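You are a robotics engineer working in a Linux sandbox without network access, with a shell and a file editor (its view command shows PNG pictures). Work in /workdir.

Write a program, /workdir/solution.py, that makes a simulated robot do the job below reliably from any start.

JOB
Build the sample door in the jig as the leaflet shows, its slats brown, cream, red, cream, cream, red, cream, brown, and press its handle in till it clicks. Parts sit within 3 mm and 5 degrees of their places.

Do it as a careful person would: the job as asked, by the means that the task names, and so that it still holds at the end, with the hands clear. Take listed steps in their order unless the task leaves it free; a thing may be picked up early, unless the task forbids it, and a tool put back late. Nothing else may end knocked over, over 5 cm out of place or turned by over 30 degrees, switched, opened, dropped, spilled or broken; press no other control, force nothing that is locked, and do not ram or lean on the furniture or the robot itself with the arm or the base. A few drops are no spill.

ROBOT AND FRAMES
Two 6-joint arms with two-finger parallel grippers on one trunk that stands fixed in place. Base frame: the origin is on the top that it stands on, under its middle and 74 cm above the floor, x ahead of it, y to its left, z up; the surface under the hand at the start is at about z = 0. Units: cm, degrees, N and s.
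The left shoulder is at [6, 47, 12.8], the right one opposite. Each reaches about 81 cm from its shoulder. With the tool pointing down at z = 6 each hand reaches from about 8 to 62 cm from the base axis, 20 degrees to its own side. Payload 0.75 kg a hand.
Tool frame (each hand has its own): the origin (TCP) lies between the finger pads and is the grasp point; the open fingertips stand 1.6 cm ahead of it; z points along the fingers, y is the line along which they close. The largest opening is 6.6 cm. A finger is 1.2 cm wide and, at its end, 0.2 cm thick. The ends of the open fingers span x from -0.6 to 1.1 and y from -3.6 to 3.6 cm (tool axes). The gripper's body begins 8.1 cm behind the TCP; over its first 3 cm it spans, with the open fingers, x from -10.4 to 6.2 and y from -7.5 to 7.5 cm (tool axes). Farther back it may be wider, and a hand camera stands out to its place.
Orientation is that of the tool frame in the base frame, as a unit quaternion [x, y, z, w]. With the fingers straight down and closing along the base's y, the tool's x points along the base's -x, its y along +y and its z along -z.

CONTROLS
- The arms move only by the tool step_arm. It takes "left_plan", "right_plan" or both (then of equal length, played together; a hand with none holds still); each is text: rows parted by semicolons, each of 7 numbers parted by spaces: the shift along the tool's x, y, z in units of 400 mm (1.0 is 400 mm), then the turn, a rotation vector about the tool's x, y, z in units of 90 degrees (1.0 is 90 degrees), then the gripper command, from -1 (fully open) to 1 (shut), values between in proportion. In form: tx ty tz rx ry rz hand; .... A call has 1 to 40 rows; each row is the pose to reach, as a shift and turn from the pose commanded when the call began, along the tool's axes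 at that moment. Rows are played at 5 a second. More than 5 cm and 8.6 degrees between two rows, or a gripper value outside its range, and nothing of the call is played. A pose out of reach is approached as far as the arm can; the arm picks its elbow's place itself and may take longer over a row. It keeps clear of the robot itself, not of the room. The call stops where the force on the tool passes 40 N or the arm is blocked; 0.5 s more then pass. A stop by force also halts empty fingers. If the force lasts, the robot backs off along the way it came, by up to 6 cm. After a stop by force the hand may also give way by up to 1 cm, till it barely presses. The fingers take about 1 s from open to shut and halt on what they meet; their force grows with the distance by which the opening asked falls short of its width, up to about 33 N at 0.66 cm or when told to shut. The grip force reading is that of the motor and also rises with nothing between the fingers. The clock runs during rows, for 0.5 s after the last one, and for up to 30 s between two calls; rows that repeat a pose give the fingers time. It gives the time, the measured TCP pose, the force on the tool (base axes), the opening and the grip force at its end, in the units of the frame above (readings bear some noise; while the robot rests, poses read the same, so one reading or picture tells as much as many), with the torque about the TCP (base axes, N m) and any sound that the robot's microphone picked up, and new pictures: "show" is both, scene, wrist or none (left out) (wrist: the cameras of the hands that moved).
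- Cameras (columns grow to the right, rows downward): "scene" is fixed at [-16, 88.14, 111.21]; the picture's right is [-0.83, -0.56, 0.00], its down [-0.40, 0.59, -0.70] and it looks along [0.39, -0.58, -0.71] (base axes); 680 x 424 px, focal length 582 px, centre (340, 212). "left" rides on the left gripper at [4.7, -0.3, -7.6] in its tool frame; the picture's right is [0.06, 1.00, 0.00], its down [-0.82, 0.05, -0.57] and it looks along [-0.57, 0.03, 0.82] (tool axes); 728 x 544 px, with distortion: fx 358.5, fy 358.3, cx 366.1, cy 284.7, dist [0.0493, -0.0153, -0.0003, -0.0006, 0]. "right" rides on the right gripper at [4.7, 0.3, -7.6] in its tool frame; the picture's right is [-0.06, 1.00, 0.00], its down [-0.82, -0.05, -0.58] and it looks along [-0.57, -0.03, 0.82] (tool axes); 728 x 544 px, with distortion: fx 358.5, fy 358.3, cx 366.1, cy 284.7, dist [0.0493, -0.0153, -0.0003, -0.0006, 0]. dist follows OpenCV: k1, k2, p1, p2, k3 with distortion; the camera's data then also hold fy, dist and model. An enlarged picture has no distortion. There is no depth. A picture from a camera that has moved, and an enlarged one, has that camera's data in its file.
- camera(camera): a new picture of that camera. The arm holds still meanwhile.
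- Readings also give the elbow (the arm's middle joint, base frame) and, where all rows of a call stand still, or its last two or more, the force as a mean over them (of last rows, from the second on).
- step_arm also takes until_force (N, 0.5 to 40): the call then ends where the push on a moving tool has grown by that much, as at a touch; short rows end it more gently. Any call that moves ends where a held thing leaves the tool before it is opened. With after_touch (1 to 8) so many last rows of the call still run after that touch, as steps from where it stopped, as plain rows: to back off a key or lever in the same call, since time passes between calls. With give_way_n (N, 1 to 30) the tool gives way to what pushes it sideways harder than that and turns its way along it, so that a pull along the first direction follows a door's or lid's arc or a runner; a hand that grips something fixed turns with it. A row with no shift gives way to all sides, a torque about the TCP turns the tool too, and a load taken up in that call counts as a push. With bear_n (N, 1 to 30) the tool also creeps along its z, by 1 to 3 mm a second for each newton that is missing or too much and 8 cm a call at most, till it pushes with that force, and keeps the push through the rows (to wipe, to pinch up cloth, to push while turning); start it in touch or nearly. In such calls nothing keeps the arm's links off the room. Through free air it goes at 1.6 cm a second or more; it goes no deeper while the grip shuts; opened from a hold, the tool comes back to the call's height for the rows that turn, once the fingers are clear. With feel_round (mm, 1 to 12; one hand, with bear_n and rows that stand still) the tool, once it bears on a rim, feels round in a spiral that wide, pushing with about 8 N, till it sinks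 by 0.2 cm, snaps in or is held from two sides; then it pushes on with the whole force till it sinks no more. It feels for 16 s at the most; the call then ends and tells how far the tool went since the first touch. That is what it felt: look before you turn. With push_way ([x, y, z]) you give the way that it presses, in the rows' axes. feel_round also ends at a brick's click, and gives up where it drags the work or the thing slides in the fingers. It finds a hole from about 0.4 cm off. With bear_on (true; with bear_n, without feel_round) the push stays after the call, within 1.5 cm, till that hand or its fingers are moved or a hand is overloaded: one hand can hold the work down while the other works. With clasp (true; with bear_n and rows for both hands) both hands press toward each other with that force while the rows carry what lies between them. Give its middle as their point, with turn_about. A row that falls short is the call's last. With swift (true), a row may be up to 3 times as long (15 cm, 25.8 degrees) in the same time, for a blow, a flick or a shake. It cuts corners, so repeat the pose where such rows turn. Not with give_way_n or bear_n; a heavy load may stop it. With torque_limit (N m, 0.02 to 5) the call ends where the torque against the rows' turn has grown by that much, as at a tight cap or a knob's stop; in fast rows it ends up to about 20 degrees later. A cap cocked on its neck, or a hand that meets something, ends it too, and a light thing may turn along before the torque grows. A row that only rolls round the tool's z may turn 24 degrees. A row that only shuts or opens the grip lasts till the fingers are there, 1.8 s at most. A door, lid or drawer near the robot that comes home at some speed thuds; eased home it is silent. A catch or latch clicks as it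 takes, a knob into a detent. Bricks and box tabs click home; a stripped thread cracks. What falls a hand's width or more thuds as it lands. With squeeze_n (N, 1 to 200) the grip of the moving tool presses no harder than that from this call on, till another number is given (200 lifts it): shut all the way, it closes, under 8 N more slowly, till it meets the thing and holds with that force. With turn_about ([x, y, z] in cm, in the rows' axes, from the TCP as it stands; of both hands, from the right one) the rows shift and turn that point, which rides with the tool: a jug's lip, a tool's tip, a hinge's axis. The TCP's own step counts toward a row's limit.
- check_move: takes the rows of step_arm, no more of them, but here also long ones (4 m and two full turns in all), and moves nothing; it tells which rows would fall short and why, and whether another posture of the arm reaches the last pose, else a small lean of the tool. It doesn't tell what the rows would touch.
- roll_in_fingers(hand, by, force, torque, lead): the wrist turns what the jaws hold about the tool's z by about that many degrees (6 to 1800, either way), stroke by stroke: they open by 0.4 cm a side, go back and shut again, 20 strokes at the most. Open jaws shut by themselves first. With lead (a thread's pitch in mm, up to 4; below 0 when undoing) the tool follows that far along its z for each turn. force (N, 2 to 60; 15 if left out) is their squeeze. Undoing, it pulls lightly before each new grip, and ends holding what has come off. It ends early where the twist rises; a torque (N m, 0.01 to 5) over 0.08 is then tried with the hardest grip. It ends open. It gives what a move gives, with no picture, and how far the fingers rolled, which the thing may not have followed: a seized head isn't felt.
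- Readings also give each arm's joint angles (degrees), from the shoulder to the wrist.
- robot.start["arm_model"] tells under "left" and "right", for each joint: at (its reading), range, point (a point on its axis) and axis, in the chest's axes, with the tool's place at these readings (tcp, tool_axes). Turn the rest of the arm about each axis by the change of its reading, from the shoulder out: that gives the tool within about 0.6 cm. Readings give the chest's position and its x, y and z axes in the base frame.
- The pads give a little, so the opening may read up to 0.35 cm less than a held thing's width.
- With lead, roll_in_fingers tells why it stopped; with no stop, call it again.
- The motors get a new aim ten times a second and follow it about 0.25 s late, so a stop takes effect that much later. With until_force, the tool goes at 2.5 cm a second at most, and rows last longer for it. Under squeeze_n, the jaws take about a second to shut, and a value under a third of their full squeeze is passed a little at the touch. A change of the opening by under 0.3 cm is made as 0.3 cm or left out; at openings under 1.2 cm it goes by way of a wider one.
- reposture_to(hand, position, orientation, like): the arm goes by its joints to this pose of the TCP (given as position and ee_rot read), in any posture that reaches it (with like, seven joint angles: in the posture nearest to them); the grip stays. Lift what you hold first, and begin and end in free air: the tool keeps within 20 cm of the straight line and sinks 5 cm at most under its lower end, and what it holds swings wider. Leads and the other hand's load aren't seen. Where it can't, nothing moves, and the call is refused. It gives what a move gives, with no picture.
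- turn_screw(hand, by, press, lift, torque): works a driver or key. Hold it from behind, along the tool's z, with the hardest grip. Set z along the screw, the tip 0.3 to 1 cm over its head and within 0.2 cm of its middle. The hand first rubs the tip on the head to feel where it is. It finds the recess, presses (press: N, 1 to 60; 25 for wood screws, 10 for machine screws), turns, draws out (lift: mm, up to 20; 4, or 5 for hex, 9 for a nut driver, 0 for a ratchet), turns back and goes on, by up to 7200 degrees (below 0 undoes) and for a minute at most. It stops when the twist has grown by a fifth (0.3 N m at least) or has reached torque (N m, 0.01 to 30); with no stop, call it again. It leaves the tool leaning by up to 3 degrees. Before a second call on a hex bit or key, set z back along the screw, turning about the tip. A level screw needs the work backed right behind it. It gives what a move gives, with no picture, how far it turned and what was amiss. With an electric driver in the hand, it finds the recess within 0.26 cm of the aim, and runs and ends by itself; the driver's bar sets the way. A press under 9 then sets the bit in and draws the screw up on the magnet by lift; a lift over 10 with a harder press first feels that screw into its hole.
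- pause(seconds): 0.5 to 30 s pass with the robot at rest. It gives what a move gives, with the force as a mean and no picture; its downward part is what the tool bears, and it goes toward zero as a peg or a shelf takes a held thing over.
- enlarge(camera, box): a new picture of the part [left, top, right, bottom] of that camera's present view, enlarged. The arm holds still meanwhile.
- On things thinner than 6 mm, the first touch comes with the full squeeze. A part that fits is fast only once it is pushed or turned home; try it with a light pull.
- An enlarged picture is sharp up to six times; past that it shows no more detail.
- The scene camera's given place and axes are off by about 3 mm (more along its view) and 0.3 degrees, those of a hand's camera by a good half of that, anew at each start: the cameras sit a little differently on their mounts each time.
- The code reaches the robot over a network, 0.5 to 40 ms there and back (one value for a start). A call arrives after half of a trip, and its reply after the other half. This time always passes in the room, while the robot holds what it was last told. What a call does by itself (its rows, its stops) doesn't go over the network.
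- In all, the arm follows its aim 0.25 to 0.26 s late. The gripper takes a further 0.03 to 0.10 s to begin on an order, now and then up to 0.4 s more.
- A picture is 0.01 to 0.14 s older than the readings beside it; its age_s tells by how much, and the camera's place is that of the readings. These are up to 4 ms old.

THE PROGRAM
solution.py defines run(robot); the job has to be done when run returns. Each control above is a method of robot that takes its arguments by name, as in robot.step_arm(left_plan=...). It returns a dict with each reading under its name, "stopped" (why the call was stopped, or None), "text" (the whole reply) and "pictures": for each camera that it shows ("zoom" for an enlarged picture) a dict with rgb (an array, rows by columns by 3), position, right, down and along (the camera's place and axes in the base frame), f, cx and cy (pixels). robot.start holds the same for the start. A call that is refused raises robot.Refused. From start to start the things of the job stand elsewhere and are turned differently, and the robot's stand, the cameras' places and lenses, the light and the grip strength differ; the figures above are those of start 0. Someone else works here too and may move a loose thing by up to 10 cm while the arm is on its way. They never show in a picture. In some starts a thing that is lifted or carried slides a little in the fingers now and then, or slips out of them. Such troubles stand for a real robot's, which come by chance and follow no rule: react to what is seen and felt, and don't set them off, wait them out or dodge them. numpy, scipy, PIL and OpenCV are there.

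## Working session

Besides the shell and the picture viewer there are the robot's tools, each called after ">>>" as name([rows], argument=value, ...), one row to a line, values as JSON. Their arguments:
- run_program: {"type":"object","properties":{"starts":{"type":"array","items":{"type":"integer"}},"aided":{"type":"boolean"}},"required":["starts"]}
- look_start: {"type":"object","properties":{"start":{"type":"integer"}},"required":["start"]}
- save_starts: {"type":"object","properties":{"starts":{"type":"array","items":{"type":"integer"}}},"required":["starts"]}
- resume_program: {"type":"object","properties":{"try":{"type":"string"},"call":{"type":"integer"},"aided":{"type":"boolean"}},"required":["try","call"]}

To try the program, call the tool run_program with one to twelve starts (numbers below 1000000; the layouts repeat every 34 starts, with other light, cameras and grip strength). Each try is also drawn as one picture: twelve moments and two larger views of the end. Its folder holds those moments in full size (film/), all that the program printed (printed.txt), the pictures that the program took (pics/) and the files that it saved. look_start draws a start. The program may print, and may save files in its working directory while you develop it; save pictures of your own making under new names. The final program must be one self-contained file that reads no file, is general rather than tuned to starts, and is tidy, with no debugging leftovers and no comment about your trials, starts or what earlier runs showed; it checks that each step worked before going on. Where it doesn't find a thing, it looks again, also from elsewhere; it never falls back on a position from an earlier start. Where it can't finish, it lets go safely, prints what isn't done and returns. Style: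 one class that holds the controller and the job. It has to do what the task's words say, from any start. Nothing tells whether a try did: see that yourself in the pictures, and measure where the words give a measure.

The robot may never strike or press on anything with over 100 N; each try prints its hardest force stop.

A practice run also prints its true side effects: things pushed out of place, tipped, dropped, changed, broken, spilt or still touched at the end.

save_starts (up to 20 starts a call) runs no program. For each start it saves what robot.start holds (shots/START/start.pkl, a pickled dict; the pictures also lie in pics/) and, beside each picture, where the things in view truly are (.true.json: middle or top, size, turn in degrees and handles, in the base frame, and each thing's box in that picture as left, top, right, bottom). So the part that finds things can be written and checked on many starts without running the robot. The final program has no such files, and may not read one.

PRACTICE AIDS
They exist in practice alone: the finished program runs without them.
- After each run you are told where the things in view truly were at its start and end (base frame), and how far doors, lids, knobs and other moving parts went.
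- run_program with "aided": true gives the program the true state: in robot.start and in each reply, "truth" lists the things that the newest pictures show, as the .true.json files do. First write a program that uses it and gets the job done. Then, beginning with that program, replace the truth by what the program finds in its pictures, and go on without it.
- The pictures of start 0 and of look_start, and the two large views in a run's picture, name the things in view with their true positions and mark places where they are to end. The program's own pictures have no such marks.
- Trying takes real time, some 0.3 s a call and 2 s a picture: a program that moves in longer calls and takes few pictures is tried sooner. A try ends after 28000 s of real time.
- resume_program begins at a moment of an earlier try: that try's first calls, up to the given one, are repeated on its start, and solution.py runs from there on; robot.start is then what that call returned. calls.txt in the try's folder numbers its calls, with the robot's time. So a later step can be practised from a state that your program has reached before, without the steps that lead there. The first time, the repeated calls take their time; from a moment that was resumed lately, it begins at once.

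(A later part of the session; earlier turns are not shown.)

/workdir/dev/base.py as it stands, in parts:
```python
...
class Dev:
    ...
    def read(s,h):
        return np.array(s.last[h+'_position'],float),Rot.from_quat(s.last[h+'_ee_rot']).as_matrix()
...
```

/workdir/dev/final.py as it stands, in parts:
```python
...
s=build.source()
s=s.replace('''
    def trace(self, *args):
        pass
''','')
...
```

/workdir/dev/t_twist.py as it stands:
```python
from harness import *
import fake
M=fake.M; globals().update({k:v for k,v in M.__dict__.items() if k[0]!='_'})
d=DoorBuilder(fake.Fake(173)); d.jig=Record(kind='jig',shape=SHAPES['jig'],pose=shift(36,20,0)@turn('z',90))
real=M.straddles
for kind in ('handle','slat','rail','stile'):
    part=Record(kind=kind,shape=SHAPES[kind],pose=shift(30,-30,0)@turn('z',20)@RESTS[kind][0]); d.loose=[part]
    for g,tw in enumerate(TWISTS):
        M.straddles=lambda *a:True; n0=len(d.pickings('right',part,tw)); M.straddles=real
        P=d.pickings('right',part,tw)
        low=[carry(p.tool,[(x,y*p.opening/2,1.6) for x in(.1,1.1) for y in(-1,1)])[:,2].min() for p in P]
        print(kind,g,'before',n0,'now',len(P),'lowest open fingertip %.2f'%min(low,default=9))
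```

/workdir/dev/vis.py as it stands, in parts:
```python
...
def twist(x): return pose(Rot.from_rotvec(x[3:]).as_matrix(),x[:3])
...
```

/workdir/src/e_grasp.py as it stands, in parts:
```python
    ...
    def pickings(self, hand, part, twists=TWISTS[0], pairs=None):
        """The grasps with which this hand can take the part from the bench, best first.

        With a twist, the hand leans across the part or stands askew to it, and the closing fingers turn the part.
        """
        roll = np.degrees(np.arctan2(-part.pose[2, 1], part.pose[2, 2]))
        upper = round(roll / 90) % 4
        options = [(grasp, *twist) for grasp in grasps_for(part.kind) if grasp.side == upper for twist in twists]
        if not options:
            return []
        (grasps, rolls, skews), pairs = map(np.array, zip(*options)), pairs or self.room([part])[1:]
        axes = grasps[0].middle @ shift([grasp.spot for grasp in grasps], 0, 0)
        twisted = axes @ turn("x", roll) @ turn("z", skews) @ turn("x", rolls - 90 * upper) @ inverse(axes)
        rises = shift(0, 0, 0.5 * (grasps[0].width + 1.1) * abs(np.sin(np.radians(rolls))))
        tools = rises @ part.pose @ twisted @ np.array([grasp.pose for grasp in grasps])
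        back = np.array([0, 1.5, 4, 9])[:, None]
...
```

```bash
cd /workdir && cp dev/solution_067.py solution.py; f=$(ls -d runs/*_start173 | tail -1); echo $f; grep -E "CASE|RESULT|PRINT|STOP|grip . 0.0|Error|Traceback|^end" $f/dev.txt | cut -c1-220
```

```text
runs/073_start173
CASE handle 5 [ 12.22 -27.68   0.67] right open 4.4 rise 0.39
  grip r 0.0 -> 0.0 F 20.2 n=1
PRINT Setback with 0 parts in place: the right hand has missed the handle.
RESULT failed maxF 32
CASE handle 1 [ 12.3  -27.58   0.61] right open 2.3 rise 0.30
  grip r 0.0 -> 1.35 F 27.4 n=2
RESULT held width 1.14 of 1.2 maxF 7 seen True off [ 0.1   0.11 -0.16  1.79  0.16  1.4 ]
CASE handle 2 [ 16.58 -10.81   0.67] right open 2.3 rise 0.54
  grip r 0.0 -> 1.2 F 28.2 n=2
RESULT held width 1.11 of 1.2 maxF 4 seen True off [ 0.12 -0.17  0.22 -2.67  0.33  0.95]
CASE slat 5 [24.7  25.63  0.8 ] left open 4.5 rise 0.41
  grip l 0.0 -> 1.2 F 28.1 n=2
RESULT held width 1.2 of 1.3 maxF 15 seen True off [ 0.46 -0.04 -0.07  0.05  1.42 -0.13]
CASE slat 2 [19.91 15.83  0.8 ] left open 2.4000000000000004 rise 0.56
  grip l 0.0 -> 1.62 F 27.4 n=2
PRINT Setback with 0 parts in place: the left hand has missed the slat.
RESULT failed maxF 11
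CASE slat 1 [19.67 15.81  0.57] left open 2.4000000000000004 rise 0.31
  grip l 0.0 -> 1.2 F 28.3 n=2
RESULT held width 1.2 of 1.3 maxF 6 seen True off [-0.55  0.07  0.15 -0.18 -2.11 -0.27]
CASE rail 5 [24.67 -9.74  1.5 ] right open 5.1 rise 0.51
  grip r 0.0 -> 1.8 F 28.3 n=2
RESULT held width 1.8 of 1.9 maxF 3 seen True off [ 0.12  0.14  0.08 -0.63  2.01 -0.58]
CASE rail 2 [ 22.42 -38.27   1.5 ] right open 3.0 rise 0.70
  grip r 0.0 -> 1.8 F 28.0 n=2
RESULT held width 1.83 of 1.9 maxF 6 seen True off [ -0.05  -0.14   0.01   2.17 -30.68  -1.15]
CASE stile 5 [ 43.16 -52.01   0.95] right open 6.4 rise 0.74
PRINT Setback with 0 parts in place: the stile isn't where it was.
RESULT failed maxF 2
CASE stile 2 [ 43.16 -52.01   0.95] right open 4.300000000000001 rise 1.01
PRINT Setback with 0 parts in place: the stile isn't where it was.
RESULT failed maxF 4
CASE handle 1 [16.77 -6.22  0.67] right open 2.3 rise 0.30
  grip r 0.0 -> 1.11 F 27.6 n=2
RESULT held width 1.11 of 1.2 maxF 4 seen True off [-0.12  0.15  0.13  0.44  0.22  0.39]
CASE handle 5 [ 18.67 -14.84   0.67] right open 4.4 rise 0.39
  grip r 0.0 -> 0.0 F 21.1 n=1
PRINT Setback with 0 parts in place: the right hand has missed the handle.
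RESULT failed maxF 26
end 320.4 173
```

```bash
cd /workdir && grep -A14 "CASE slat 2" runs/073_start173/dev.txt | cut -c1-160; python - <<'EOF'
p='src/e_grasp.py'; s=open(p).read()
old='''        With a twist, the hand leans across the part or stands askew to it, and the closing fingers turn the part.
        """
'''
new='''        With a twist, the hand leans across the part or stands askew to it, and the closing fingers turn the part.
        The handle's foot leaves no room for fingers that stand askew.
        """
        twists = [twist for twist in twists if part.kind != "handle" or not twist[1]]
'''
assert old in s; open(p,'w').write(s.replace(old,new))
EOF
(cd dev && python t_twist.py | grep -E "handle|slat 5"); python dev/final.py && python dev/lint.py; cp solution.py dev/solution_074.py; rm -rf dev/src_074; cp -r src dev/src_074; diff dev/solution_067.py solution.py
```

```text
CASE slat 2 [19.91 15.83  0.8 ] left open 2.4000000000000004 rise 0.56
pick ['slat'] call 116 t 187.3 real 74
  fit 17 call 119 33:1.00 | [-0.08  0.27 -0.18  0.01  0.16  0.03] [-0.08 -0.03 -0.    0.02  0.12 -0.07] 0.0s
  settle l 0.09 n=0 0.09 0.25
  fit 18 call 121 32:1.00 | [ 0.01 -0.08 -0.03  0.05  0.14  0.06] [-0.01 -0.03  0.    0.    0.04  0.03] 0.0s
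  settle l 0.10 n=0 0.10 0.31
  grip l 0.0 -> 1.62 F 27.4 n=2
  grip l 2.4 -> 2.31 F 0.1 n=1
PRINT Setback with 0 parts in place: the left hand has missed the slat.
RESULT failed maxF 11
CASE slat 1 [19.67 15.81  0.57] left open 2.4000000000000004 rise 0.31
pick ['slat'] call 128 t 205.0 real 86
  fit 19 call 131 33:1.00 | [-0.    0.03 -0.15  0.09 -0.09 -0.07] [-0.04  0.33 -0.    0.02  0.04 -0.34] 0.0s
  settle l 0.05 n=0 0.05 0.21
  fit 20 call 133 32:1.00 | [-0.01 -0.11  0.13  0.03  0.11  0.11] [ 0.01  0.03  0.    0.01 -0.06 -0.01] 0.0s
handle 0 before 17 now 17 lowest open fingertip 0.24
handle 1 before 22 now 22 lowest open fingertip 0.25
handle 2 before 18 now 18 lowest open fingertip 0.28
handle 3 before 0 now 0 lowest open fingertip 9.00
handle 4 before 0 now 0 lowest open fingertip 9.00
handle 5 before 0 now 0 lowest open fingertip 9.00
slat 5 before 285 now 278 lowest open fingertip -0.10
2349 lines
never used: ['__init__']
attributes never read: set()
long lines 0
398a399,405
> def straddles(tool, opening, part):
>     """Whether fingers this far open stay off the bench, and off a part that lies between them."""
>     spheres = finger_spheres(opening)
>     return (carry(tool, corners(box((0.1, 1.1), opening / 2, (1.6, 1.6))))[:, 2].min() > -0.2
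>             and gap_to(solids([(part.pose, part.shape.boxes)]), carry(tool, spheres[:, :3]), spheres[:, 3]) > 0)
> 
> 
1542a1550
>         The handle's foot leaves no room for fingers that stand askew.
1543a1552
>         twists = [twist for twist in twists if part.kind != "handle" or not twist[1]]
1560a1570
>             openings = grasp.width + np.array([1.1] if rolls[k] else [1.1, grasp.spare])
1561a1572
>                 openings = [min(grasp.width + 3.2, OPEN) if rolls[k] else OPEN]
1563c1574,1575
<                 if gap_to(packed, carry(sweep, body[:, :3]), body[:, 3]).min() < 0:
---
>                 if (gap_to(packed, carry(sweep, body[:, :3]), body[:, 3]).min() < 0
>                         or not straddles(tools[k], openings[0], part)):
1565d1576
<             openings = [OPEN] if skews[k] else grasp.width + np.array([1.1] if rolls[k] else [1.1, grasp.spare])
1718a1730
>         """Takes a part from the bench. A leaning hand may hold it canted, and so seem too wide, till it is raised."""
1735a1748,1750
>         canted = 0.1 <= self.width(hand) - grasp.width < 0.1 + picking.rise[2, 3]
>         if canted:
>             self.glide(hand, [shift(0, 0, 1.2) @ tool], 0.5)
1736a1752,1753
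>             if canted:
>                 self.glide(hand, [tool], 0.5)
1741c1758,1759
<         self.note_hold(hand, part, grasp, part.pose @ picking.twisted)
---
>         raised = shift(0, 0, (self.tool(hand) - tool)[2, 3] * canted)
>         self.note_hold(hand, part, grasp, raised @ part.pose @ picking.twisted)
```

>>> run_program(starts=[173,183,184,185,186,187,188,189,190,205,207,216])

```text
start 173: the program ran to its end; ended at 1109 s after 724 calls; force stops 0; side effects: none; picture: runs/074_start173/film.png
truly, at the start (base frame, cm): grooved oak stile middle [47.3, -41.6, 1.0], turned -87.0 degrees; grooved oak stile middle [43.5, -51.4, 1.0], turned -79.0 degrees; plain oak rail middle [24.8, -9.4, 1.5], turned -95.0 degrees; walnut slat middle [42.7, 21.9, 0.8], turned -85.0 degrees; maple slat middle [24.2, 26.0, 0.8], turned -90.0 degrees; cherry slat middle [54.6, -16.4, 0.8], turned -124.0 degrees; maple slat middle [33.6, 24.9, 0.8], turned -96.0 degrees; plain oak rail middle [22.8, -37.9, 1.5], turned 18.0 degrees; maple slat middle [49.1, 16.1, 0.8], turned -81.0 degrees; cherry slat middle [12.3, 8.7, 0.8], turned -106.0 degrees; maple slat middle [19.4, 16.3, 0.8], turned -97.0 degrees; walnut slat middle [32.8, 8.5, 0.8], turned -5.0 degrees; slotted oak rail middle [11.0, -14.7, 1.5], turned -73.0 degrees; leaflet middle [62.6, 25.5, 13.3], turned -90.0 degrees
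truly, at the end (base frame, cm): grooved oak stile middle [36.0, -19.1, 12.8], turned -90.0 degrees; grooved oak stile middle [36.0, -0.9, 12.8], turned 90.0 degrees; plain oak rail middle [36.0, -10.0, 4.5], turned 90.0 degrees; walnut slat middle [36.0, -10.0, 6.8], turned -90.0 degrees; maple slat middle [36.0, -10.0, 16.2], turned -90.0 degrees; cherry slat middle [36.0, -10.0, 10.0], turned -90.0 degrees; maple slat middle [36.0, -10.0, 11.6], turned -90.0 degrees; plain oak rail middle [36.0, -10.0, 13.9], turned -90.0 degrees; maple slat middle [36.0, -10.0, 19.3], turned -90.0 degrees; cherry slat middle [36.0, -10.0, 17.7], turned -90.0 degrees; maple slat middle [36.0, -10.0, 8.4], turned -90.0 degrees; walnut slat middle [36.0, -9.9, 20.9], turned 90.0 degrees; slotted oak rail middle [36.0, -9.9, 23.2], turned -90.0 degrees; brass carrying handle middle [36.0, -9.9, 25.9], turned 89.0 degrees
Setback with 7 parts in place: the right arm was stopped on its way (stopped in row 4 (right hand): the held thing left the tool; the commanded pose is now the measured one).
Setback with 11 parts in place: the left arm was stopped on its way (stopped in row 6 (left hand): the held thing left the tool; the commanded pose is now the measured one).
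The door is built and its handle has clicked in.
The tops of the stiles are within 0.9 mm of their places.

start 183: the program ran to its end; ended at 1280 s after 797 calls; force stops 0; side effects: none; picture: runs/074_start183/film.png
truly, at the start (base frame, cm): grooved oak stile middle [25.6, -27.3, 1.0], turned -89.0 degrees; grooved oak stile middle [25.4, -41.5, 1.0], turned -114.0 degrees; plain oak rail middle [15.5, 7.4, 1.5], turned -165.0 degrees; walnut slat middle [28.0, 28.7, 0.8], turned -91.0 degrees; cherry slat middle [39.4, 28.1, 0.8], turned -96.0 degrees; maple slat middle [44.8, 19.3, 0.8], turned 86.0 degrees; plain oak rail middle [-6.2, -20.0, 1.5], turned -68.0 degrees; maple slat middle [43.2, -0.4, 0.8], turned 146.0 degrees; cherry slat middle [4.9, 23.8, 0.8], turned -128.0 degrees; maple slat middle [23.2, 24.2, 0.8], turned 80.0 degrees; walnut slat middle [33.4, 25.3, 0.8], turned -79.0 degrees; slotted oak rail middle [30.5, -20.2, 1.5], turned 4.0 degrees; brass carrying handle middle [9.3, -9.9, 0.7], turned -114.0 degrees; leaflet middle [57.4, 33.0, 13.3], turned -90.0 degrees
truly, at the end (base frame, cm): grooved oak stile middle [31.0, 9.2, 12.8], turned 90.0 degrees; grooved oak stile middle [31.0, -9.1, 12.8], turned -90.0 degrees; plain oak rail middle [31.0, 0.0, 4.5], turned -90.0 degrees; walnut slat middle [31.0, -0.1, 20.9], turned 90.0 degrees; maple slat middle [31.0, -0.1, 11.6], turned 90.0 degrees; cherry slat middle [31.0, 0.0, 10.0], turned -90.0 degrees; maple slat middle [31.0, -0.1, 19.3], turned -90.0 degrees; plain oak rail middle [31.0, -0.1, 13.9], turned -90.0 degrees; maple slat middle [31.0, -0.1, 16.2], turned -90.0 degrees; cherry slat middle [31.0, -0.1, 17.7], turned 90.0 degrees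; maple slat middle [31.0, 0.0, 8.4], turned -90.0 degrees; walnut slat middle [31.0, 0.0, 6.8], turned 90.0 degrees; slotted oak rail middle [31.0, 0.2, 23.2], turned 90.0 degrees; brass carrying handle middle [31.0, 0.2, 25.9], turned -89.0 degrees; leaflet middle [57.4, 33.0, 13.3], turned -90.0 degrees
Setback with 2 parts in place: a rail isn't as it seemed from afar.
Setback with 2 parts in place: the rail has slipped out of the left hand.
Setback with 6 parts in place: the right arm was stopped on its way (stopped in row 14 (right hand): the held thing left the tool; the commanded pose is now the measured one).
Setback with 10 parts in place: the slat has slipped out of the left hand.
The door is built and its handle has clicked in.
The tops of the stiles are within 1.5 mm of their places.

start 184: the program ran to its end; ended at 1077 s after 732 calls; force stops 0; side effects: none; picture: runs/074_start184/film.png
truly, at the start (base frame, cm): grooved oak stile middle [42.8, -30.7, 1.0], turned -93.0 degrees; grooved oak stile middle [42.1, -39.5, 1.0], turned -105.0 degrees; plain oak rail middle [17.4, -5.4, 1.5], turned 86.0 degrees; walnut slat middle [55.3, -7.5, 0.8], turned -11.0 degrees; maple slat middle [16.2, 14.8, 0.8], turned -72.0 degrees; cherry slat middle [51.5, 30.5, 0.8], turned -89.0 degrees; maple slat middle [38.5, 30.1, 0.8], turned -73.0 degrees; plain oak rail middle [7.8, -29.1, 1.5], turned 51.0 degrees; maple slat middle [55.3, 32.1, 0.8], turned -86.0 degrees; cherry slat middle [24.3, 34.5, 0.8], turned 86.0 degrees; maple slat middle [26.6, 2.0, 0.8], turned 56.0 degrees; walnut slat middle [53.4, 11.3, 0.8], turned -106.0 degrees; slotted oak rail middle [61.9, -18.2, 1.5], turned -22.0 degrees; brass carrying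 handle middle [41.1, -22.6, 0.7], turned 20.0 degrees; leaflet middle [67.8, 32.5, 13.3], turned -90.0 degrees
truly, at the end (base frame, cm): grooved oak stile middle [41.0, 9.1, 12.8], turned 90.0 degrees; grooved oak stile middle [41.0, -9.1, 12.8], turned -90.0 degrees; plain oak rail middle [41.0, 0.0, 13.9], turned 90.0 degrees; walnut slat middle [41.0, -0.1, 20.9], turned -90.0 degrees; maple slat middle [41.0, 0.0, 8.4], turned 90.0 degrees; cherry slat middle [41.0, 0.0, 10.0], turned -90.0 degrees; maple slat middle [41.0, 0.0, 11.6], turned 90.0 degrees; plain oak rail middle [41.0, 0.0, 4.5], turned -90.0 degrees; maple slat middle [41.0, 0.0, 19.3], turned 90.0 degrees; cherry slat middle [41.0, 0.0, 17.7], turned 90.0 degrees; maple slat middle [41.0, 0.0, 16.2], turned -90.0 degrees; walnut slat middle [41.0, 0.0, 6.8], turned -90.0 degrees; slotted oak rail middle [41.0, 0.0, 23.2], turned -90.0 degrees; brass carrying handle middle [41.0, 0.0, 25.9], turned 89.0 degrees
Setback with 2 parts in place: the rail isn't where it was.
The door is built and its handle has clicked in.
The tops of the stiles are within 1.4 mm of their places.

start 185: the program ran to its end; ended at 1062 s after 696 calls; force stops 0; side effects: none; picture: runs/074_start185/film.png
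truly, at the start (base frame, cm): grooved oak stile middle [42.4, -33.8, 1.0], turned -85.0 degrees; grooved oak stile middle [34.7, -45.9, 1.0], turned -65.0 degrees; plain oak rail middle [21.2, -4.0, 1.5], turned 89.0 degrees; walnut slat middle [40.3, 35.9, 0.8], turned 90.0 degrees; maple slat middle [10.2, 11.9, 0.8], turned -102.0 degrees; cherry slat middle [28.5, 11.1, 0.8], turned 16.0 degrees; maple slat middle [44.0, 16.0, 0.8], turned 115.0 degrees; plain oak rail middle [13.4, -26.9, 1.5], turned 78.0 degrees; maple slat middle [50.1, 26.0, 0.8], turned -90.0 degrees; cherry slat middle [19.5, 29.1, 0.8], turned -79.0 degrees; maple slat middle [30.2, 24.7, 0.8], turned -105.0 degrees; walnut slat middle [35.9, 24.9, 0.8], turned -92.0 degrees; slotted oak rail middle [33.3, -25.9, 1.5], turned 5.0 degrees; brass carrying handle middle [51.4, -19.6, 0.7], turned 138.0 degrees; leaflet middle [62.4, 28.0, 13.3], turned -90.0 degrees
truly, at the end (base frame, cm): grooved oak stile middle [36.0, -14.1, 12.8], turned -90.0 degrees; grooved oak stile middle [36.0, 4.1, 12.8], turned 90.0 degrees; plain oak rail middle [36.0, -5.0, 4.5], turned 90.0 degrees; walnut slat middle [36.0, -5.0, 6.8], turned 90.0 degrees; maple slat middle [36.0, -5.0, 11.6], turned -90.0 degrees; cherry slat middle [36.0, -5.0, 17.7], turned 90.0 degrees; maple slat middle [36.0, -5.0, 19.3], turned 90.0 degrees; plain oak rail middle [36.0, -5.0, 13.9], turned -90.0 degrees; maple slat middle [36.0, -5.0, 16.2], turned -90.0 degrees; cherry slat middle [36.0, -5.0, 10.0], turned 90.0 degrees; maple slat middle [36.0, -5.0, 8.4], turned 90.0 degrees; walnut slat middle [36.0, -5.0, 20.9], turned -90.0 degrees; slotted oak rail middle [36.0, -5.0, 23.2], turned -90.0 degrees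; brass carrying handle middle [36.0, -5.0, 25.9], turned 90.0 degrees; leaflet middle [62.4, 28.0, 13.3], turned -90.0 degrees
The door is built and its handle has clicked in.
The tops of the stiles are within 0.9 mm of their places.

start 186: the program ran to its end; ended at 1169 s after 790 calls; force stops 0; side effects: none; picture: runs/074_start186/film.png
truly, at the start (base frame, cm): grooved oak stile middle [51.5, -31.6, 1.0], turned -96.0 degrees; grooved oak stile middle [50.0, -40.2, 1.0], turned -95.0 degrees; plain oak rail middle [19.9, -24.3, 1.5], turned 113.0 degrees; walnut slat middle [47.3, 18.8, 0.8], turned 4.0 degrees; maple slat middle [25.2, 41.9, 0.8], turned 172.0 degrees; cherry slat middle [48.5, 30.5, 0.8], turned -78.0 degrees; maple slat middle [37.9, 31.0, 0.8], turned -90.0 degrees; plain oak rail middle [26.5, -42.0, 1.5], turned 111.0 degrees; maple slat middle [55.0, 30.6, 0.8], turned -89.0 degrees; cherry slat middle [30.7, 17.1, 0.8], turned -80.0 degrees; maple slat middle [6.2, 18.0, 0.8], turned -38.0 degrees; walnut slat middle [41.5, 34.4, 0.8], turned -86.0 degrees; slotted oak rail middle [57.1, -16.0, 1.5], turned -134.0 degrees; brass carrying handle middle [35.7, -18.3, 0.7], turned 25.0 degrees; leaflet middle [67.4, 33.0, 13.3], turned -90.0 degrees
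truly, at the end (base frame, cm): grooved oak stile middle [41.0, 9.1, 12.8], turned 90.0 degrees; grooved oak stile middle [41.0, -9.1, 12.8], turned -90.0 degrees; plain oak rail middle [41.0, 0.0, 4.5], turned -90.0 degrees; walnut slat middle [41.0, -0.1, 20.9], turned -90.0 degrees; maple slat middle [41.0, -0.1, 11.6], turned -90.0 degrees; cherry slat middle [41.0, -0.1, 10.0], turned 90.0 degrees; maple slat middle [41.0, -0.1, 16.2], turned -90.0 degrees; plain oak rail middle [41.0, -0.1, 13.9], turned 90.0 degrees; maple slat middle [41.0, -0.1, 19.3], turned 90.0 degrees; cherry slat middle [41.0, -0.1, 17.7], turned -90.0 degrees; maple slat middle [41.0, 0.0, 8.4], turned 90.0 degrees; walnut slat middle [41.0, -0.1, 6.8], turned 90.0 degrees; slotted oak rail middle [41.1, 0.0, 23.2], turned -90.0 degrees; brass carrying handle middle [41.1, 0.0, 25.9], turned 90.0 degrees; leaflet middle [67.4, 33.0, 13.3], turned -90.0 degrees
Setback with 0 parts in place: the right arm can't follow this line.
Setback with 7 parts in place: the right arm was stopped on its way (stopped in row 8 (right hand): the held thing left the tool; the commanded pose is now the measured one).
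Setback with 12 parts in place: the left arm was stopped on its way (stopped in row 6 (left hand): the held thing left the tool; the commanded pose is now the measured one).
The door is built and its handle has clicked in.
The tops of the stiles are within 1.6 mm of their places.

start 187: the program ran to its end; ended at 1148 s after 732 calls; force stops 0; side effects: none; picture: runs/074_start187/film.png
truly, at the start (base frame, cm): grooved oak stile middle [49.2, -32.9, 1.0], turned -68.0 degrees; grooved oak stile middle [42.3, -46.5, 1.0], turned -109.0 degrees; plain oak rail middle [6.9, -14.7, 1.5], turned 154.0 degrees; walnut slat middle [24.0, 34.2, 0.8], turned -82.0 degrees; maple slat middle [22.1, 14.5, 0.8], turned 89.0 degrees; cherry slat middle [35.1, 16.1, 0.8], turned -6.0 degrees; maple slat middle [35.3, 24.1, 0.8], turned -157.0 degrees; plain oak rail middle [19.7, -40.2, 1.5], turned 91.0 degrees; maple slat middle [48.2, 20.2, 0.8], turned 89.0 degrees; cherry slat middle [16.5, 30.3, 0.8], turned 74.0 degrees; maple slat middle [4.8, 17.1, 0.8], turned 125.0 degrees; walnut slat middle [50.3, -3.3, 0.8], turned 87.0 degrees; slotted oak rail middle [57.1, -10.3, 1.5], turned -109.0 degrees; brass carrying handle middle [29.3, -19.3, 0.8], turned -89.0 degrees; leaflet middle [62.7, 27.3, 13.3], turned -90.0 degrees
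truly, at the end (base frame, cm): grooved oak stile middle [36.0, 4.1, 12.8], turned 90.0 degrees; grooved oak stile middle [36.0, -14.1, 12.8], turned -90.0 degrees; plain oak rail middle [36.0, -5.0, 13.9], turned 90.0 degrees; walnut slat middle [36.0, -5.0, 6.8], turned 90.0 degrees; maple slat middle [36.0, -5.0, 19.3], turned -90.0 degrees; cherry slat middle [36.0, -5.0, 10.0], turned 90.0 degrees; maple slat middle [36.0, -5.0, 16.2], turned -90.0 degrees; plain oak rail middle [36.0, -5.0, 4.5], turned -90.0 degrees; maple slat middle [36.0, -5.0, 8.4], turned -90.0 degrees; cherry slat middle [36.0, -5.0, 17.7], turned 90.0 degrees; maple slat middle [36.0, -5.0, 11.6], turned -90.0 degrees; walnut slat middle [36.0, -5.0, 20.9], turned 90.0 degrees; slotted oak rail middle [36.1, -5.0, 23.2], turned -90.0 degrees; brass carrying handle middle [36.1, -5.0, 25.9], turned 89.0 degrees; leaflet middle [62.7, 27.3, 13.3], turned -90.0 degrees
Setback with 4 parts in place: no free way for the right arm.
The door is built and its handle has clicked in.
The tops of the stiles are within 1.1 mm of their places.

start 188: the program ran to its end; ended at 1271 s after 822 calls; force stops 0; side effects: none; picture: runs/074_start188/film.png
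truly, at the start (base frame, cm): grooved oak stile middle [42.3, -40.1, 1.0], turned -78.0 degrees; grooved oak stile middle [50.6, -51.1, 1.0], turned -72.0 degrees; plain oak rail middle [14.2, -18.2, 1.5], turned -180.0 degrees; walnut slat middle [45.0, 23.7, 0.8], turned -81.0 degrees; maple slat middle [27.6, 7.0, 0.8], turned -87.0 degrees; cherry slat middle [49.7, 17.8, 0.8], turned -92.0 degrees; maple slat middle [33.0, 18.7, 0.8], turned 80.0 degrees; plain oak rail middle [11.5, -31.1, 1.5], turned -53.0 degrees; maple slat middle [54.5, 29.6, 0.8], turned -95.0 degrees; cherry slat middle [22.1, 33.2, 0.8], turned -137.0 degrees; maple slat middle [15.7, 9.3, 0.8], turned 120.0 degrees; walnut slat middle [58.3, -1.4, 0.8], turned 174.0 degrees; slotted oak rail middle [57.9, -14.5, 1.5], turned 104.0 degrees; brass carrying handle middle [28.6, -12.5, 0.7], turned -54.0 degrees; leaflet middle [67.3, 23.5, 13.3], turned -90.0 degrees
truly, at the end (base frame, cm): grooved oak stile middle [41.0, -19.1, 12.8], turned -90.0 degrees; grooved oak stile middle [41.0, -0.9, 12.8], turned 90.0 degrees; plain oak rail middle [41.0, -10.0, 13.9], turned 90.0 degrees; walnut slat middle [41.0, -10.0, 6.8], turned 90.0 degrees; maple slat middle [41.0, -10.0, 11.6], turned -90.0 degrees; cherry slat middle [41.0, -10.0, 17.7], turned 90.0 degrees; maple slat middle [41.0, -10.0, 16.2], turned -90.0 degrees; plain oak rail middle [41.0, -10.0, 4.5], turned 90.0 degrees; maple slat middle [41.0, -10.0, 19.3], turned -90.0 degrees; cherry slat middle [41.0, -10.0, 10.0], turned -90.0 degrees; maple slat middle [41.0, -10.0, 8.4], turned 90.0 degrees; walnut slat middle [41.0, -9.9, 20.9], turned 90.0 degrees; slotted oak rail middle [41.0, -9.9, 23.2], turned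 -90.0 degrees; brass carrying handle middle [41.0, -9.9, 25.9], turned 89.0 degrees
Setback with 2 parts in place: the rail isn't where it was.
Setback with 10 parts in place: the left arm was stopped on its way (stopped in row 1 (left hand): the held thing left the tool; the commanded pose is now the measured one).
Setback with 13 parts in place: the right arm was stopped on its way (stopped in row 12 (right hand): the held thing left the tool; the commanded pose is now the measured one).
The door is built and its handle has clicked in.
The tops of the stiles are within 0.6 mm of their places.

start 189: the program ran to its end; ended at 1106 s after 744 calls; force stops 0; side effects: none; picture: runs/074_start189/film.png
truly, at the start (base frame, cm): grooved oak stile middle [44.9, -27.7, 1.0], turned -105.0 degrees; grooved oak stile middle [48.9, -41.8, 1.0], turned -85.0 degrees; plain oak rail middle [25.3, 11.7, 1.5], turned 10.0 degrees; walnut slat middle [38.1, 28.4, 0.8], turned -84.0 degrees; maple slat middle [24.6, 30.1, 0.8], turned -89.0 degrees; cherry slat middle [48.4, 18.9, 0.8], turned 94.0 degrees; maple slat middle [9.8, 14.0, 0.8], turned -89.0 degrees; plain oak rail middle [18.0, -27.3, 1.5], turned 52.0 degrees; maple slat middle [53.2, 33.4, 0.8], turned -96.0 degrees; cherry slat middle [27.9, 33.9, 0.8], turned -91.0 degrees; maple slat middle [32.8, 26.5, 0.8], turned -89.0 degrees; walnut slat middle [44.3, 30.8, 0.8], turned -92.0 degrees; slotted oak rail middle [56.0, 0.6, 1.5], turned -88.0 degrees; brass carrying handle middle [15.6, -2.1, 0.7], turned -58.0 degrees; leaflet middle [67.4, 33.0, 13.3], turned -90.0 degrees
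truly, at the end (base frame, cm): grooved oak stile middle [41.0, 9.1, 12.8], turned 90.0 degrees; grooved oak stile middle [41.0, -9.1, 12.8], turned -90.0 degrees; plain oak rail middle [41.0, 0.0, 13.9], turned -90.0 degrees; walnut slat middle [41.0, 0.0, 6.8], turned 90.0 degrees; maple slat middle [41.0, 0.0, 8.4], turned 90.0 degrees; cherry slat middle [41.0, 0.0, 17.7], turned -90.0 degrees; maple slat middle [41.0, 0.0, 11.6], turned 90.0 degrees; plain oak rail middle [41.0, 0.0, 4.5], turned -90.0 degrees; maple slat middle [41.0, 0.0, 19.3], turned 90.0 degrees; cherry slat middle [41.0, 0.0, 10.0], turned 90.0 degrees; maple slat middle [41.0, 0.0, 16.2], turned -90.0 degrees; walnut slat middle [41.0, 0.0, 20.9], turned -90.0 degrees; slotted oak rail middle [41.0, 0.1, 23.2], turned -90.0 degrees; brass carrying handle middle [41.0, 0.1, 25.9], turned 90.0 degrees; leaflet middle [67.4, 33.0, 13.3], turned -90.0 degrees
Setback with 10 parts in place: the slat has slipped out of the left hand.
Setback with 10 parts in place: the left hand doesn't get to the slat.
The door is built and its handle has clicked in.
The tops of the stiles are within 1.3 mm of their places.

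start 190: the program ran to its end; ended at 1037 s after 687 calls; force stops 0; side effects: none; picture: runs/074_start190/film.png
truly, at the start (base frame, cm): grooved oak stile middle [34.5, -38.1, 1.0], turned -81.0 degrees; grooved oak stile middle [42.8, -48.1, 1.0], turned -92.0 degrees; plain oak rail middle [18.7, -21.7, 1.5], turned 104.0 degrees; walnut slat middle [49.0, 31.1, 0.8], turned -82.0 degrees; maple slat middle [38.7, 8.2, 0.8], turned 13.0 degrees; cherry slat middle [63.5, -1.2, 0.8], turned 3.0 degrees; maple slat middle [35.6, 23.1, 0.8], turned -87.0 degrees; plain oak rail middle [34.7, -57.6, 1.5], turned 18.0 degrees; maple slat middle [54.2, 18.2, 0.8], turned -85.0 degrees; cherry slat middle [19.6, 18.4, 0.8], turned -82.0 degrees; maple slat middle [28.0, 21.2, 0.8], turned 79.0 degrees; walnut slat middle [40.0, 24.4, 0.8], turned -94.0 degrees; slotted oak rail middle [65.5, -12.8, 1.5], turned -102.0 degrees; brass carrying handle middle [26.7, -5.6, 0.7], turned 120.0 degrees; leaflet middle [67.4, 23.0, 13.3], turned -90.0 degrees
truly, at the end (base frame, cm): grooved oak stile middle [41.0, -19.1, 12.8], turned -90.0 degrees; grooved oak stile middle [41.0, -0.9, 12.8], turned 90.0 degrees; plain oak rail middle [41.0, -10.0, 4.5], turned -90.0 degrees; walnut slat middle [41.0, -10.0, 20.9], turned -90.0 degrees; maple slat middle [41.0, -10.0, 8.4], turned -90.0 degrees; cherry slat middle [41.0, -10.0, 17.7], turned -90.0 degrees; maple slat middle [41.0, -10.0, 16.2], turned -90.0 degrees; plain oak rail middle [41.0, -10.0, 13.9], turned -90.0 degrees; maple slat middle [41.0, -10.0, 11.6], turned -90.0 degrees; cherry slat middle [41.0, -10.0, 10.0], turned 90.0 degrees; maple slat middle [41.0, -10.0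, 19.3], turned -90.0 degrees; walnut slat middle [41.0, -10.0, 6.8], turned -90.0 degrees; slotted oak rail middle [41.0, -10.0, 23.2], turned -90.0 degrees; brass carrying handle middle [41.0, -10.0, 25.9], turned 89.0 degrees
The door is built and its handle has clicked in.
The tops of the stiles are within 1.1 mm of their places.

start 205: the program ran to its end; ended at 1197 s after 775 calls; force stops 0; side effects: none; picture: runs/074_start205/film.png
truly, at the start (base frame, cm): grooved oak stile middle [39.2, -41.4, 1.0], turned -85.0 degrees; grooved oak stile middle [37.9, -52.4, 1.0], turned -85.0 degrees; plain oak rail middle [29.3, -2.7, 1.5], turned -84.0 degrees; walnut slat middle [42.9, 10.5, 0.8], turned -179.0 degrees; maple slat middle [17.5, 1.2, 0.8], turned -134.0 degrees; cherry slat middle [52.1, 28.6, 0.8], turned 88.0 degrees; maple slat middle [19.7, 25.2, 0.8], turned 139.0 degrees; plain oak rail middle [17.2, -21.1, 1.5], turned 106.0 degrees; maple slat middle [60.5, -11.8, 0.8], turned 1.0 degrees; cherry slat middle [30.3, 22.3, 0.8], turned -87.0 degrees; maple slat middle [35.5, 30.1, 0.8], turned 89.0 degrees; walnut slat middle [41.1, 23.1, 0.8], turned -103.0 degrees; slotted oak rail middle [57.9, -22.9, 1.5], turned 173.0 degrees; brass carrying handle middle [7.0, -32.1, 0.7], turned 169.0 degrees; leaflet middle [67.4, 23.0, 13.3], turned -90.0 degrees
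truly, at the end (base frame, cm): grooved oak stile middle [41.0, -19.1, 12.8], turned -90.0 degrees; grooved oak stile middle [41.0, -0.9, 12.8], turned 90.0 degrees; plain oak rail middle [41.0, -10.0, 4.5], turned -90.0 degrees; walnut slat middle [41.0, -10.0, 20.9], turned -90.0 degrees; maple slat middle [41.0, -9.9, 8.4], turned -90.0 degrees; cherry slat middle [41.0, -10.0, 17.7], turned -90.0 degrees; maple slat middle [41.0, -9.9, 19.3], turned 90.0 degrees; plain oak rail middle [41.0, -9.9, 13.9], turned -90.0 degrees; maple slat middle [41.0, -10.0, 11.6], turned 90.0 degrees; cherry slat middle [41.0, -9.9, 10.0], turned 90.0 degrees; maple slat middle [41.0, -10.0, 16.2], turned -90.0 degrees; walnut slat middle [41.0, -9.9, 6.8], turned -90.0 degrees; slotted oak rail middle [41.0, -9.9, 23.2], turned -90.0 degrees; brass carrying handle middle [41.0, -9.9, 25.9], turned 90.0 degrees
Setback with 2 parts in place: the rail isn't where it was.
The door is built and its handle has clicked in.
The tops of the stiles are within 1.6 mm of their places.

start 207: the program ran to its end; ended at 1184 s after 746 calls; force stops 0; side effects: none; picture: runs/074_start207/film.png
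truly, at the start (base frame, cm): grooved oak stile middle [47.3, -41.6, 1.0], turned -87.0 degrees; grooved oak stile middle [43.5, -51.4, 1.0], turned -79.0 degrees; plain oak rail middle [24.8, -9.4, 1.5], turned -95.0 degrees; walnut slat middle [42.7, 21.9, 0.8], turned -85.0 degrees; maple slat middle [24.2, 26.0, 0.8], turned -90.0 degrees; cherry slat middle [54.6, -16.4, 0.8], turned -124.0 degrees; maple slat middle [33.6, 24.9, 0.8], turned -96.0 degrees; plain oak rail middle [22.8, -37.9, 1.5], turned 18.0 degrees; maple slat middle [49.1, 16.1, 0.8], turned -81.0 degrees; cherry slat middle [12.3, 8.7, 0.8], turned -106.0 degrees; maple slat middle [19.4, 16.3, 0.8], turned -97.0 degrees; walnut slat middle [32.8, 8.5, 0.8], turned -5.0 degrees; slotted oak rail middle [11.0, -14.7, 1.5], turned -73.0 degrees; brass carrying handle middle [12.6, -27.3, 0.7], turned -7.0 degrees; leaflet middle [62.6, 25.5, 13.3], turned -90.0 degrees
truly, at the end (base frame, cm): grooved oak stile middle [36.0, -19.1, 12.8], turned -90.0 degrees; grooved oak stile middle [36.0, -0.9, 12.8], turned 90.0 degrees; plain oak rail middle [36.0, -10.0, 4.5], turned 90.0 degrees; walnut slat middle [36.0, -10.0, 20.9], turned -90.0 degrees; maple slat middle [36.0, -10.0, 19.3], turned 90.0 degrees; cherry slat middle [36.0, -10.0, 10.0], turned -90.0 degrees; maple slat middle [36.0, -10.0, 11.6], turned 90.0 degrees; plain oak rail middle [36.0, -10.0, 13.9], turned -90.0 degrees; maple slat middle [36.0, -10.0, 16.2], turned -90.0 degrees; cherry slat middle [36.0, -10.0, 17.7], turned -90.0 degrees; maple slat middle [36.0, -10.0, 8.4], turned 90.0 degrees; walnut slat middle [36.0, -10.0, 6.8], turned 90.0 degrees; slotted oak rail middle [36.0, -9.9, 23.2], turned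 -90.0 degrees; brass carrying handle middle [36.0, -9.9, 25.9], turned 90.0 degrees
Setback with 11 parts in place: the left arm was stopped on its way (stopped in row 19 (left hand): the held thing left the tool; the commanded pose is now the measured one).
Setback with 11 parts in place: the left hand has missed the slat.
The door is built and its handle has clicked in.
The tops of the stiles are within 1.0 mm of their places.

start 216: the program ran to its end; ended at 1251 s after 826 calls; force stops 0; side effects: none; picture: runs/074_start216/film.png
truly, at the start (base frame, cm): grooved oak stile middle [45.3, -39.7, 1.0], turned -83.0 degrees; grooved oak stile middle [35.5, -47.1, 1.0], turned -91.0 degrees; plain oak rail middle [13.1, -8.3, 1.5], turned 26.0 degrees; walnut slat middle [35.1, 18.0, 0.8], turned -101.0 degrees; maple slat middle [8.7, 6.0, 0.8], turned -100.0 degrees; cherry slat middle [47.3, -13.4, 0.8], turned -71.0 degrees; maple slat middle [14.4, 34.4, 0.8], turned -162.0 degrees; plain oak rail middle [30.0, -52.7, 1.5], turned 0.0 degrees; maple slat middle [44.4, 23.4, 0.8], turned -84.0 degrees; cherry slat middle [17.9, 18.6, 0.8], turned 67.0 degrees; maple slat middle [39.9, 27.7, 0.8], turned 92.0 degrees; walnut slat middle [27.2, 21.9, 0.8], turned 107.0 degrees; slotted oak rail middle [6.0, -28.4, 1.5], turned -85.0 degrees; brass carrying handle middle [41.5, -30.4, 0.7], turned 32.0 degrees; leaflet middle [57.4, 21.1, 13.3], turned -90.0 degrees
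truly, at the end (base frame, cm): grooved oak stile middle [31.0, -19.1, 12.8], turned -90.0 degrees; grooved oak stile middle [31.0, -0.9, 12.8], turned 90.0 degrees; plain oak rail middle [31.0, -10.0, 4.5], turned -90.0 degrees; walnut slat middle [31.0, -10.0, 20.9], turned 90.0 degrees; maple slat middle [31.0, -10.0, 19.3], turned -90.0 degrees; cherry slat middle [31.0, -10.0, 10.0], turned -90.0 degrees; maple slat middle [31.0, -10.0, 11.6], turned 90.0 degrees; plain oak rail middle [31.0, -10.0, 13.9], turned -90.0 degrees; maple slat middle [31.0, -10.0, 8.4], turned -90.0 degrees; cherry slat middle [31.0, -10.0, 17.7], turned 90.0 degrees; maple slat middle [31.0, -10.0, 16.2], turned -90.0 degrees; walnut slat middle [31.0, -10.0, 6.8], turned 90.0 degrees; slotted oak rail middle [31.0, -10.0, 23.2], turned 90.0 degrees; brass carrying handle middle [31.0, -10.0, 25.9], turned 90.0 degrees; leaflet middle [57.4, 21.1, 13.3], turned -90.0 degrees
Setback with 4 parts in place: the left arm was stopped on its way (stopped in row 5 (left hand): the held thing left the tool; the commanded pose is now the measured one).
Setback with 6 parts in place: no free way for the left arm.
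The door is built and its handle has clicked in.
The tops of the stiles are within 1.7 mm of their places.
```

```bash
cd /workdir && cmp solution.py dev/solution_074.py && echo same && python -m py_compile solution.py && echo compiles && wc -l solution.py
```

```text
same
compiles
2349 solution.py
```

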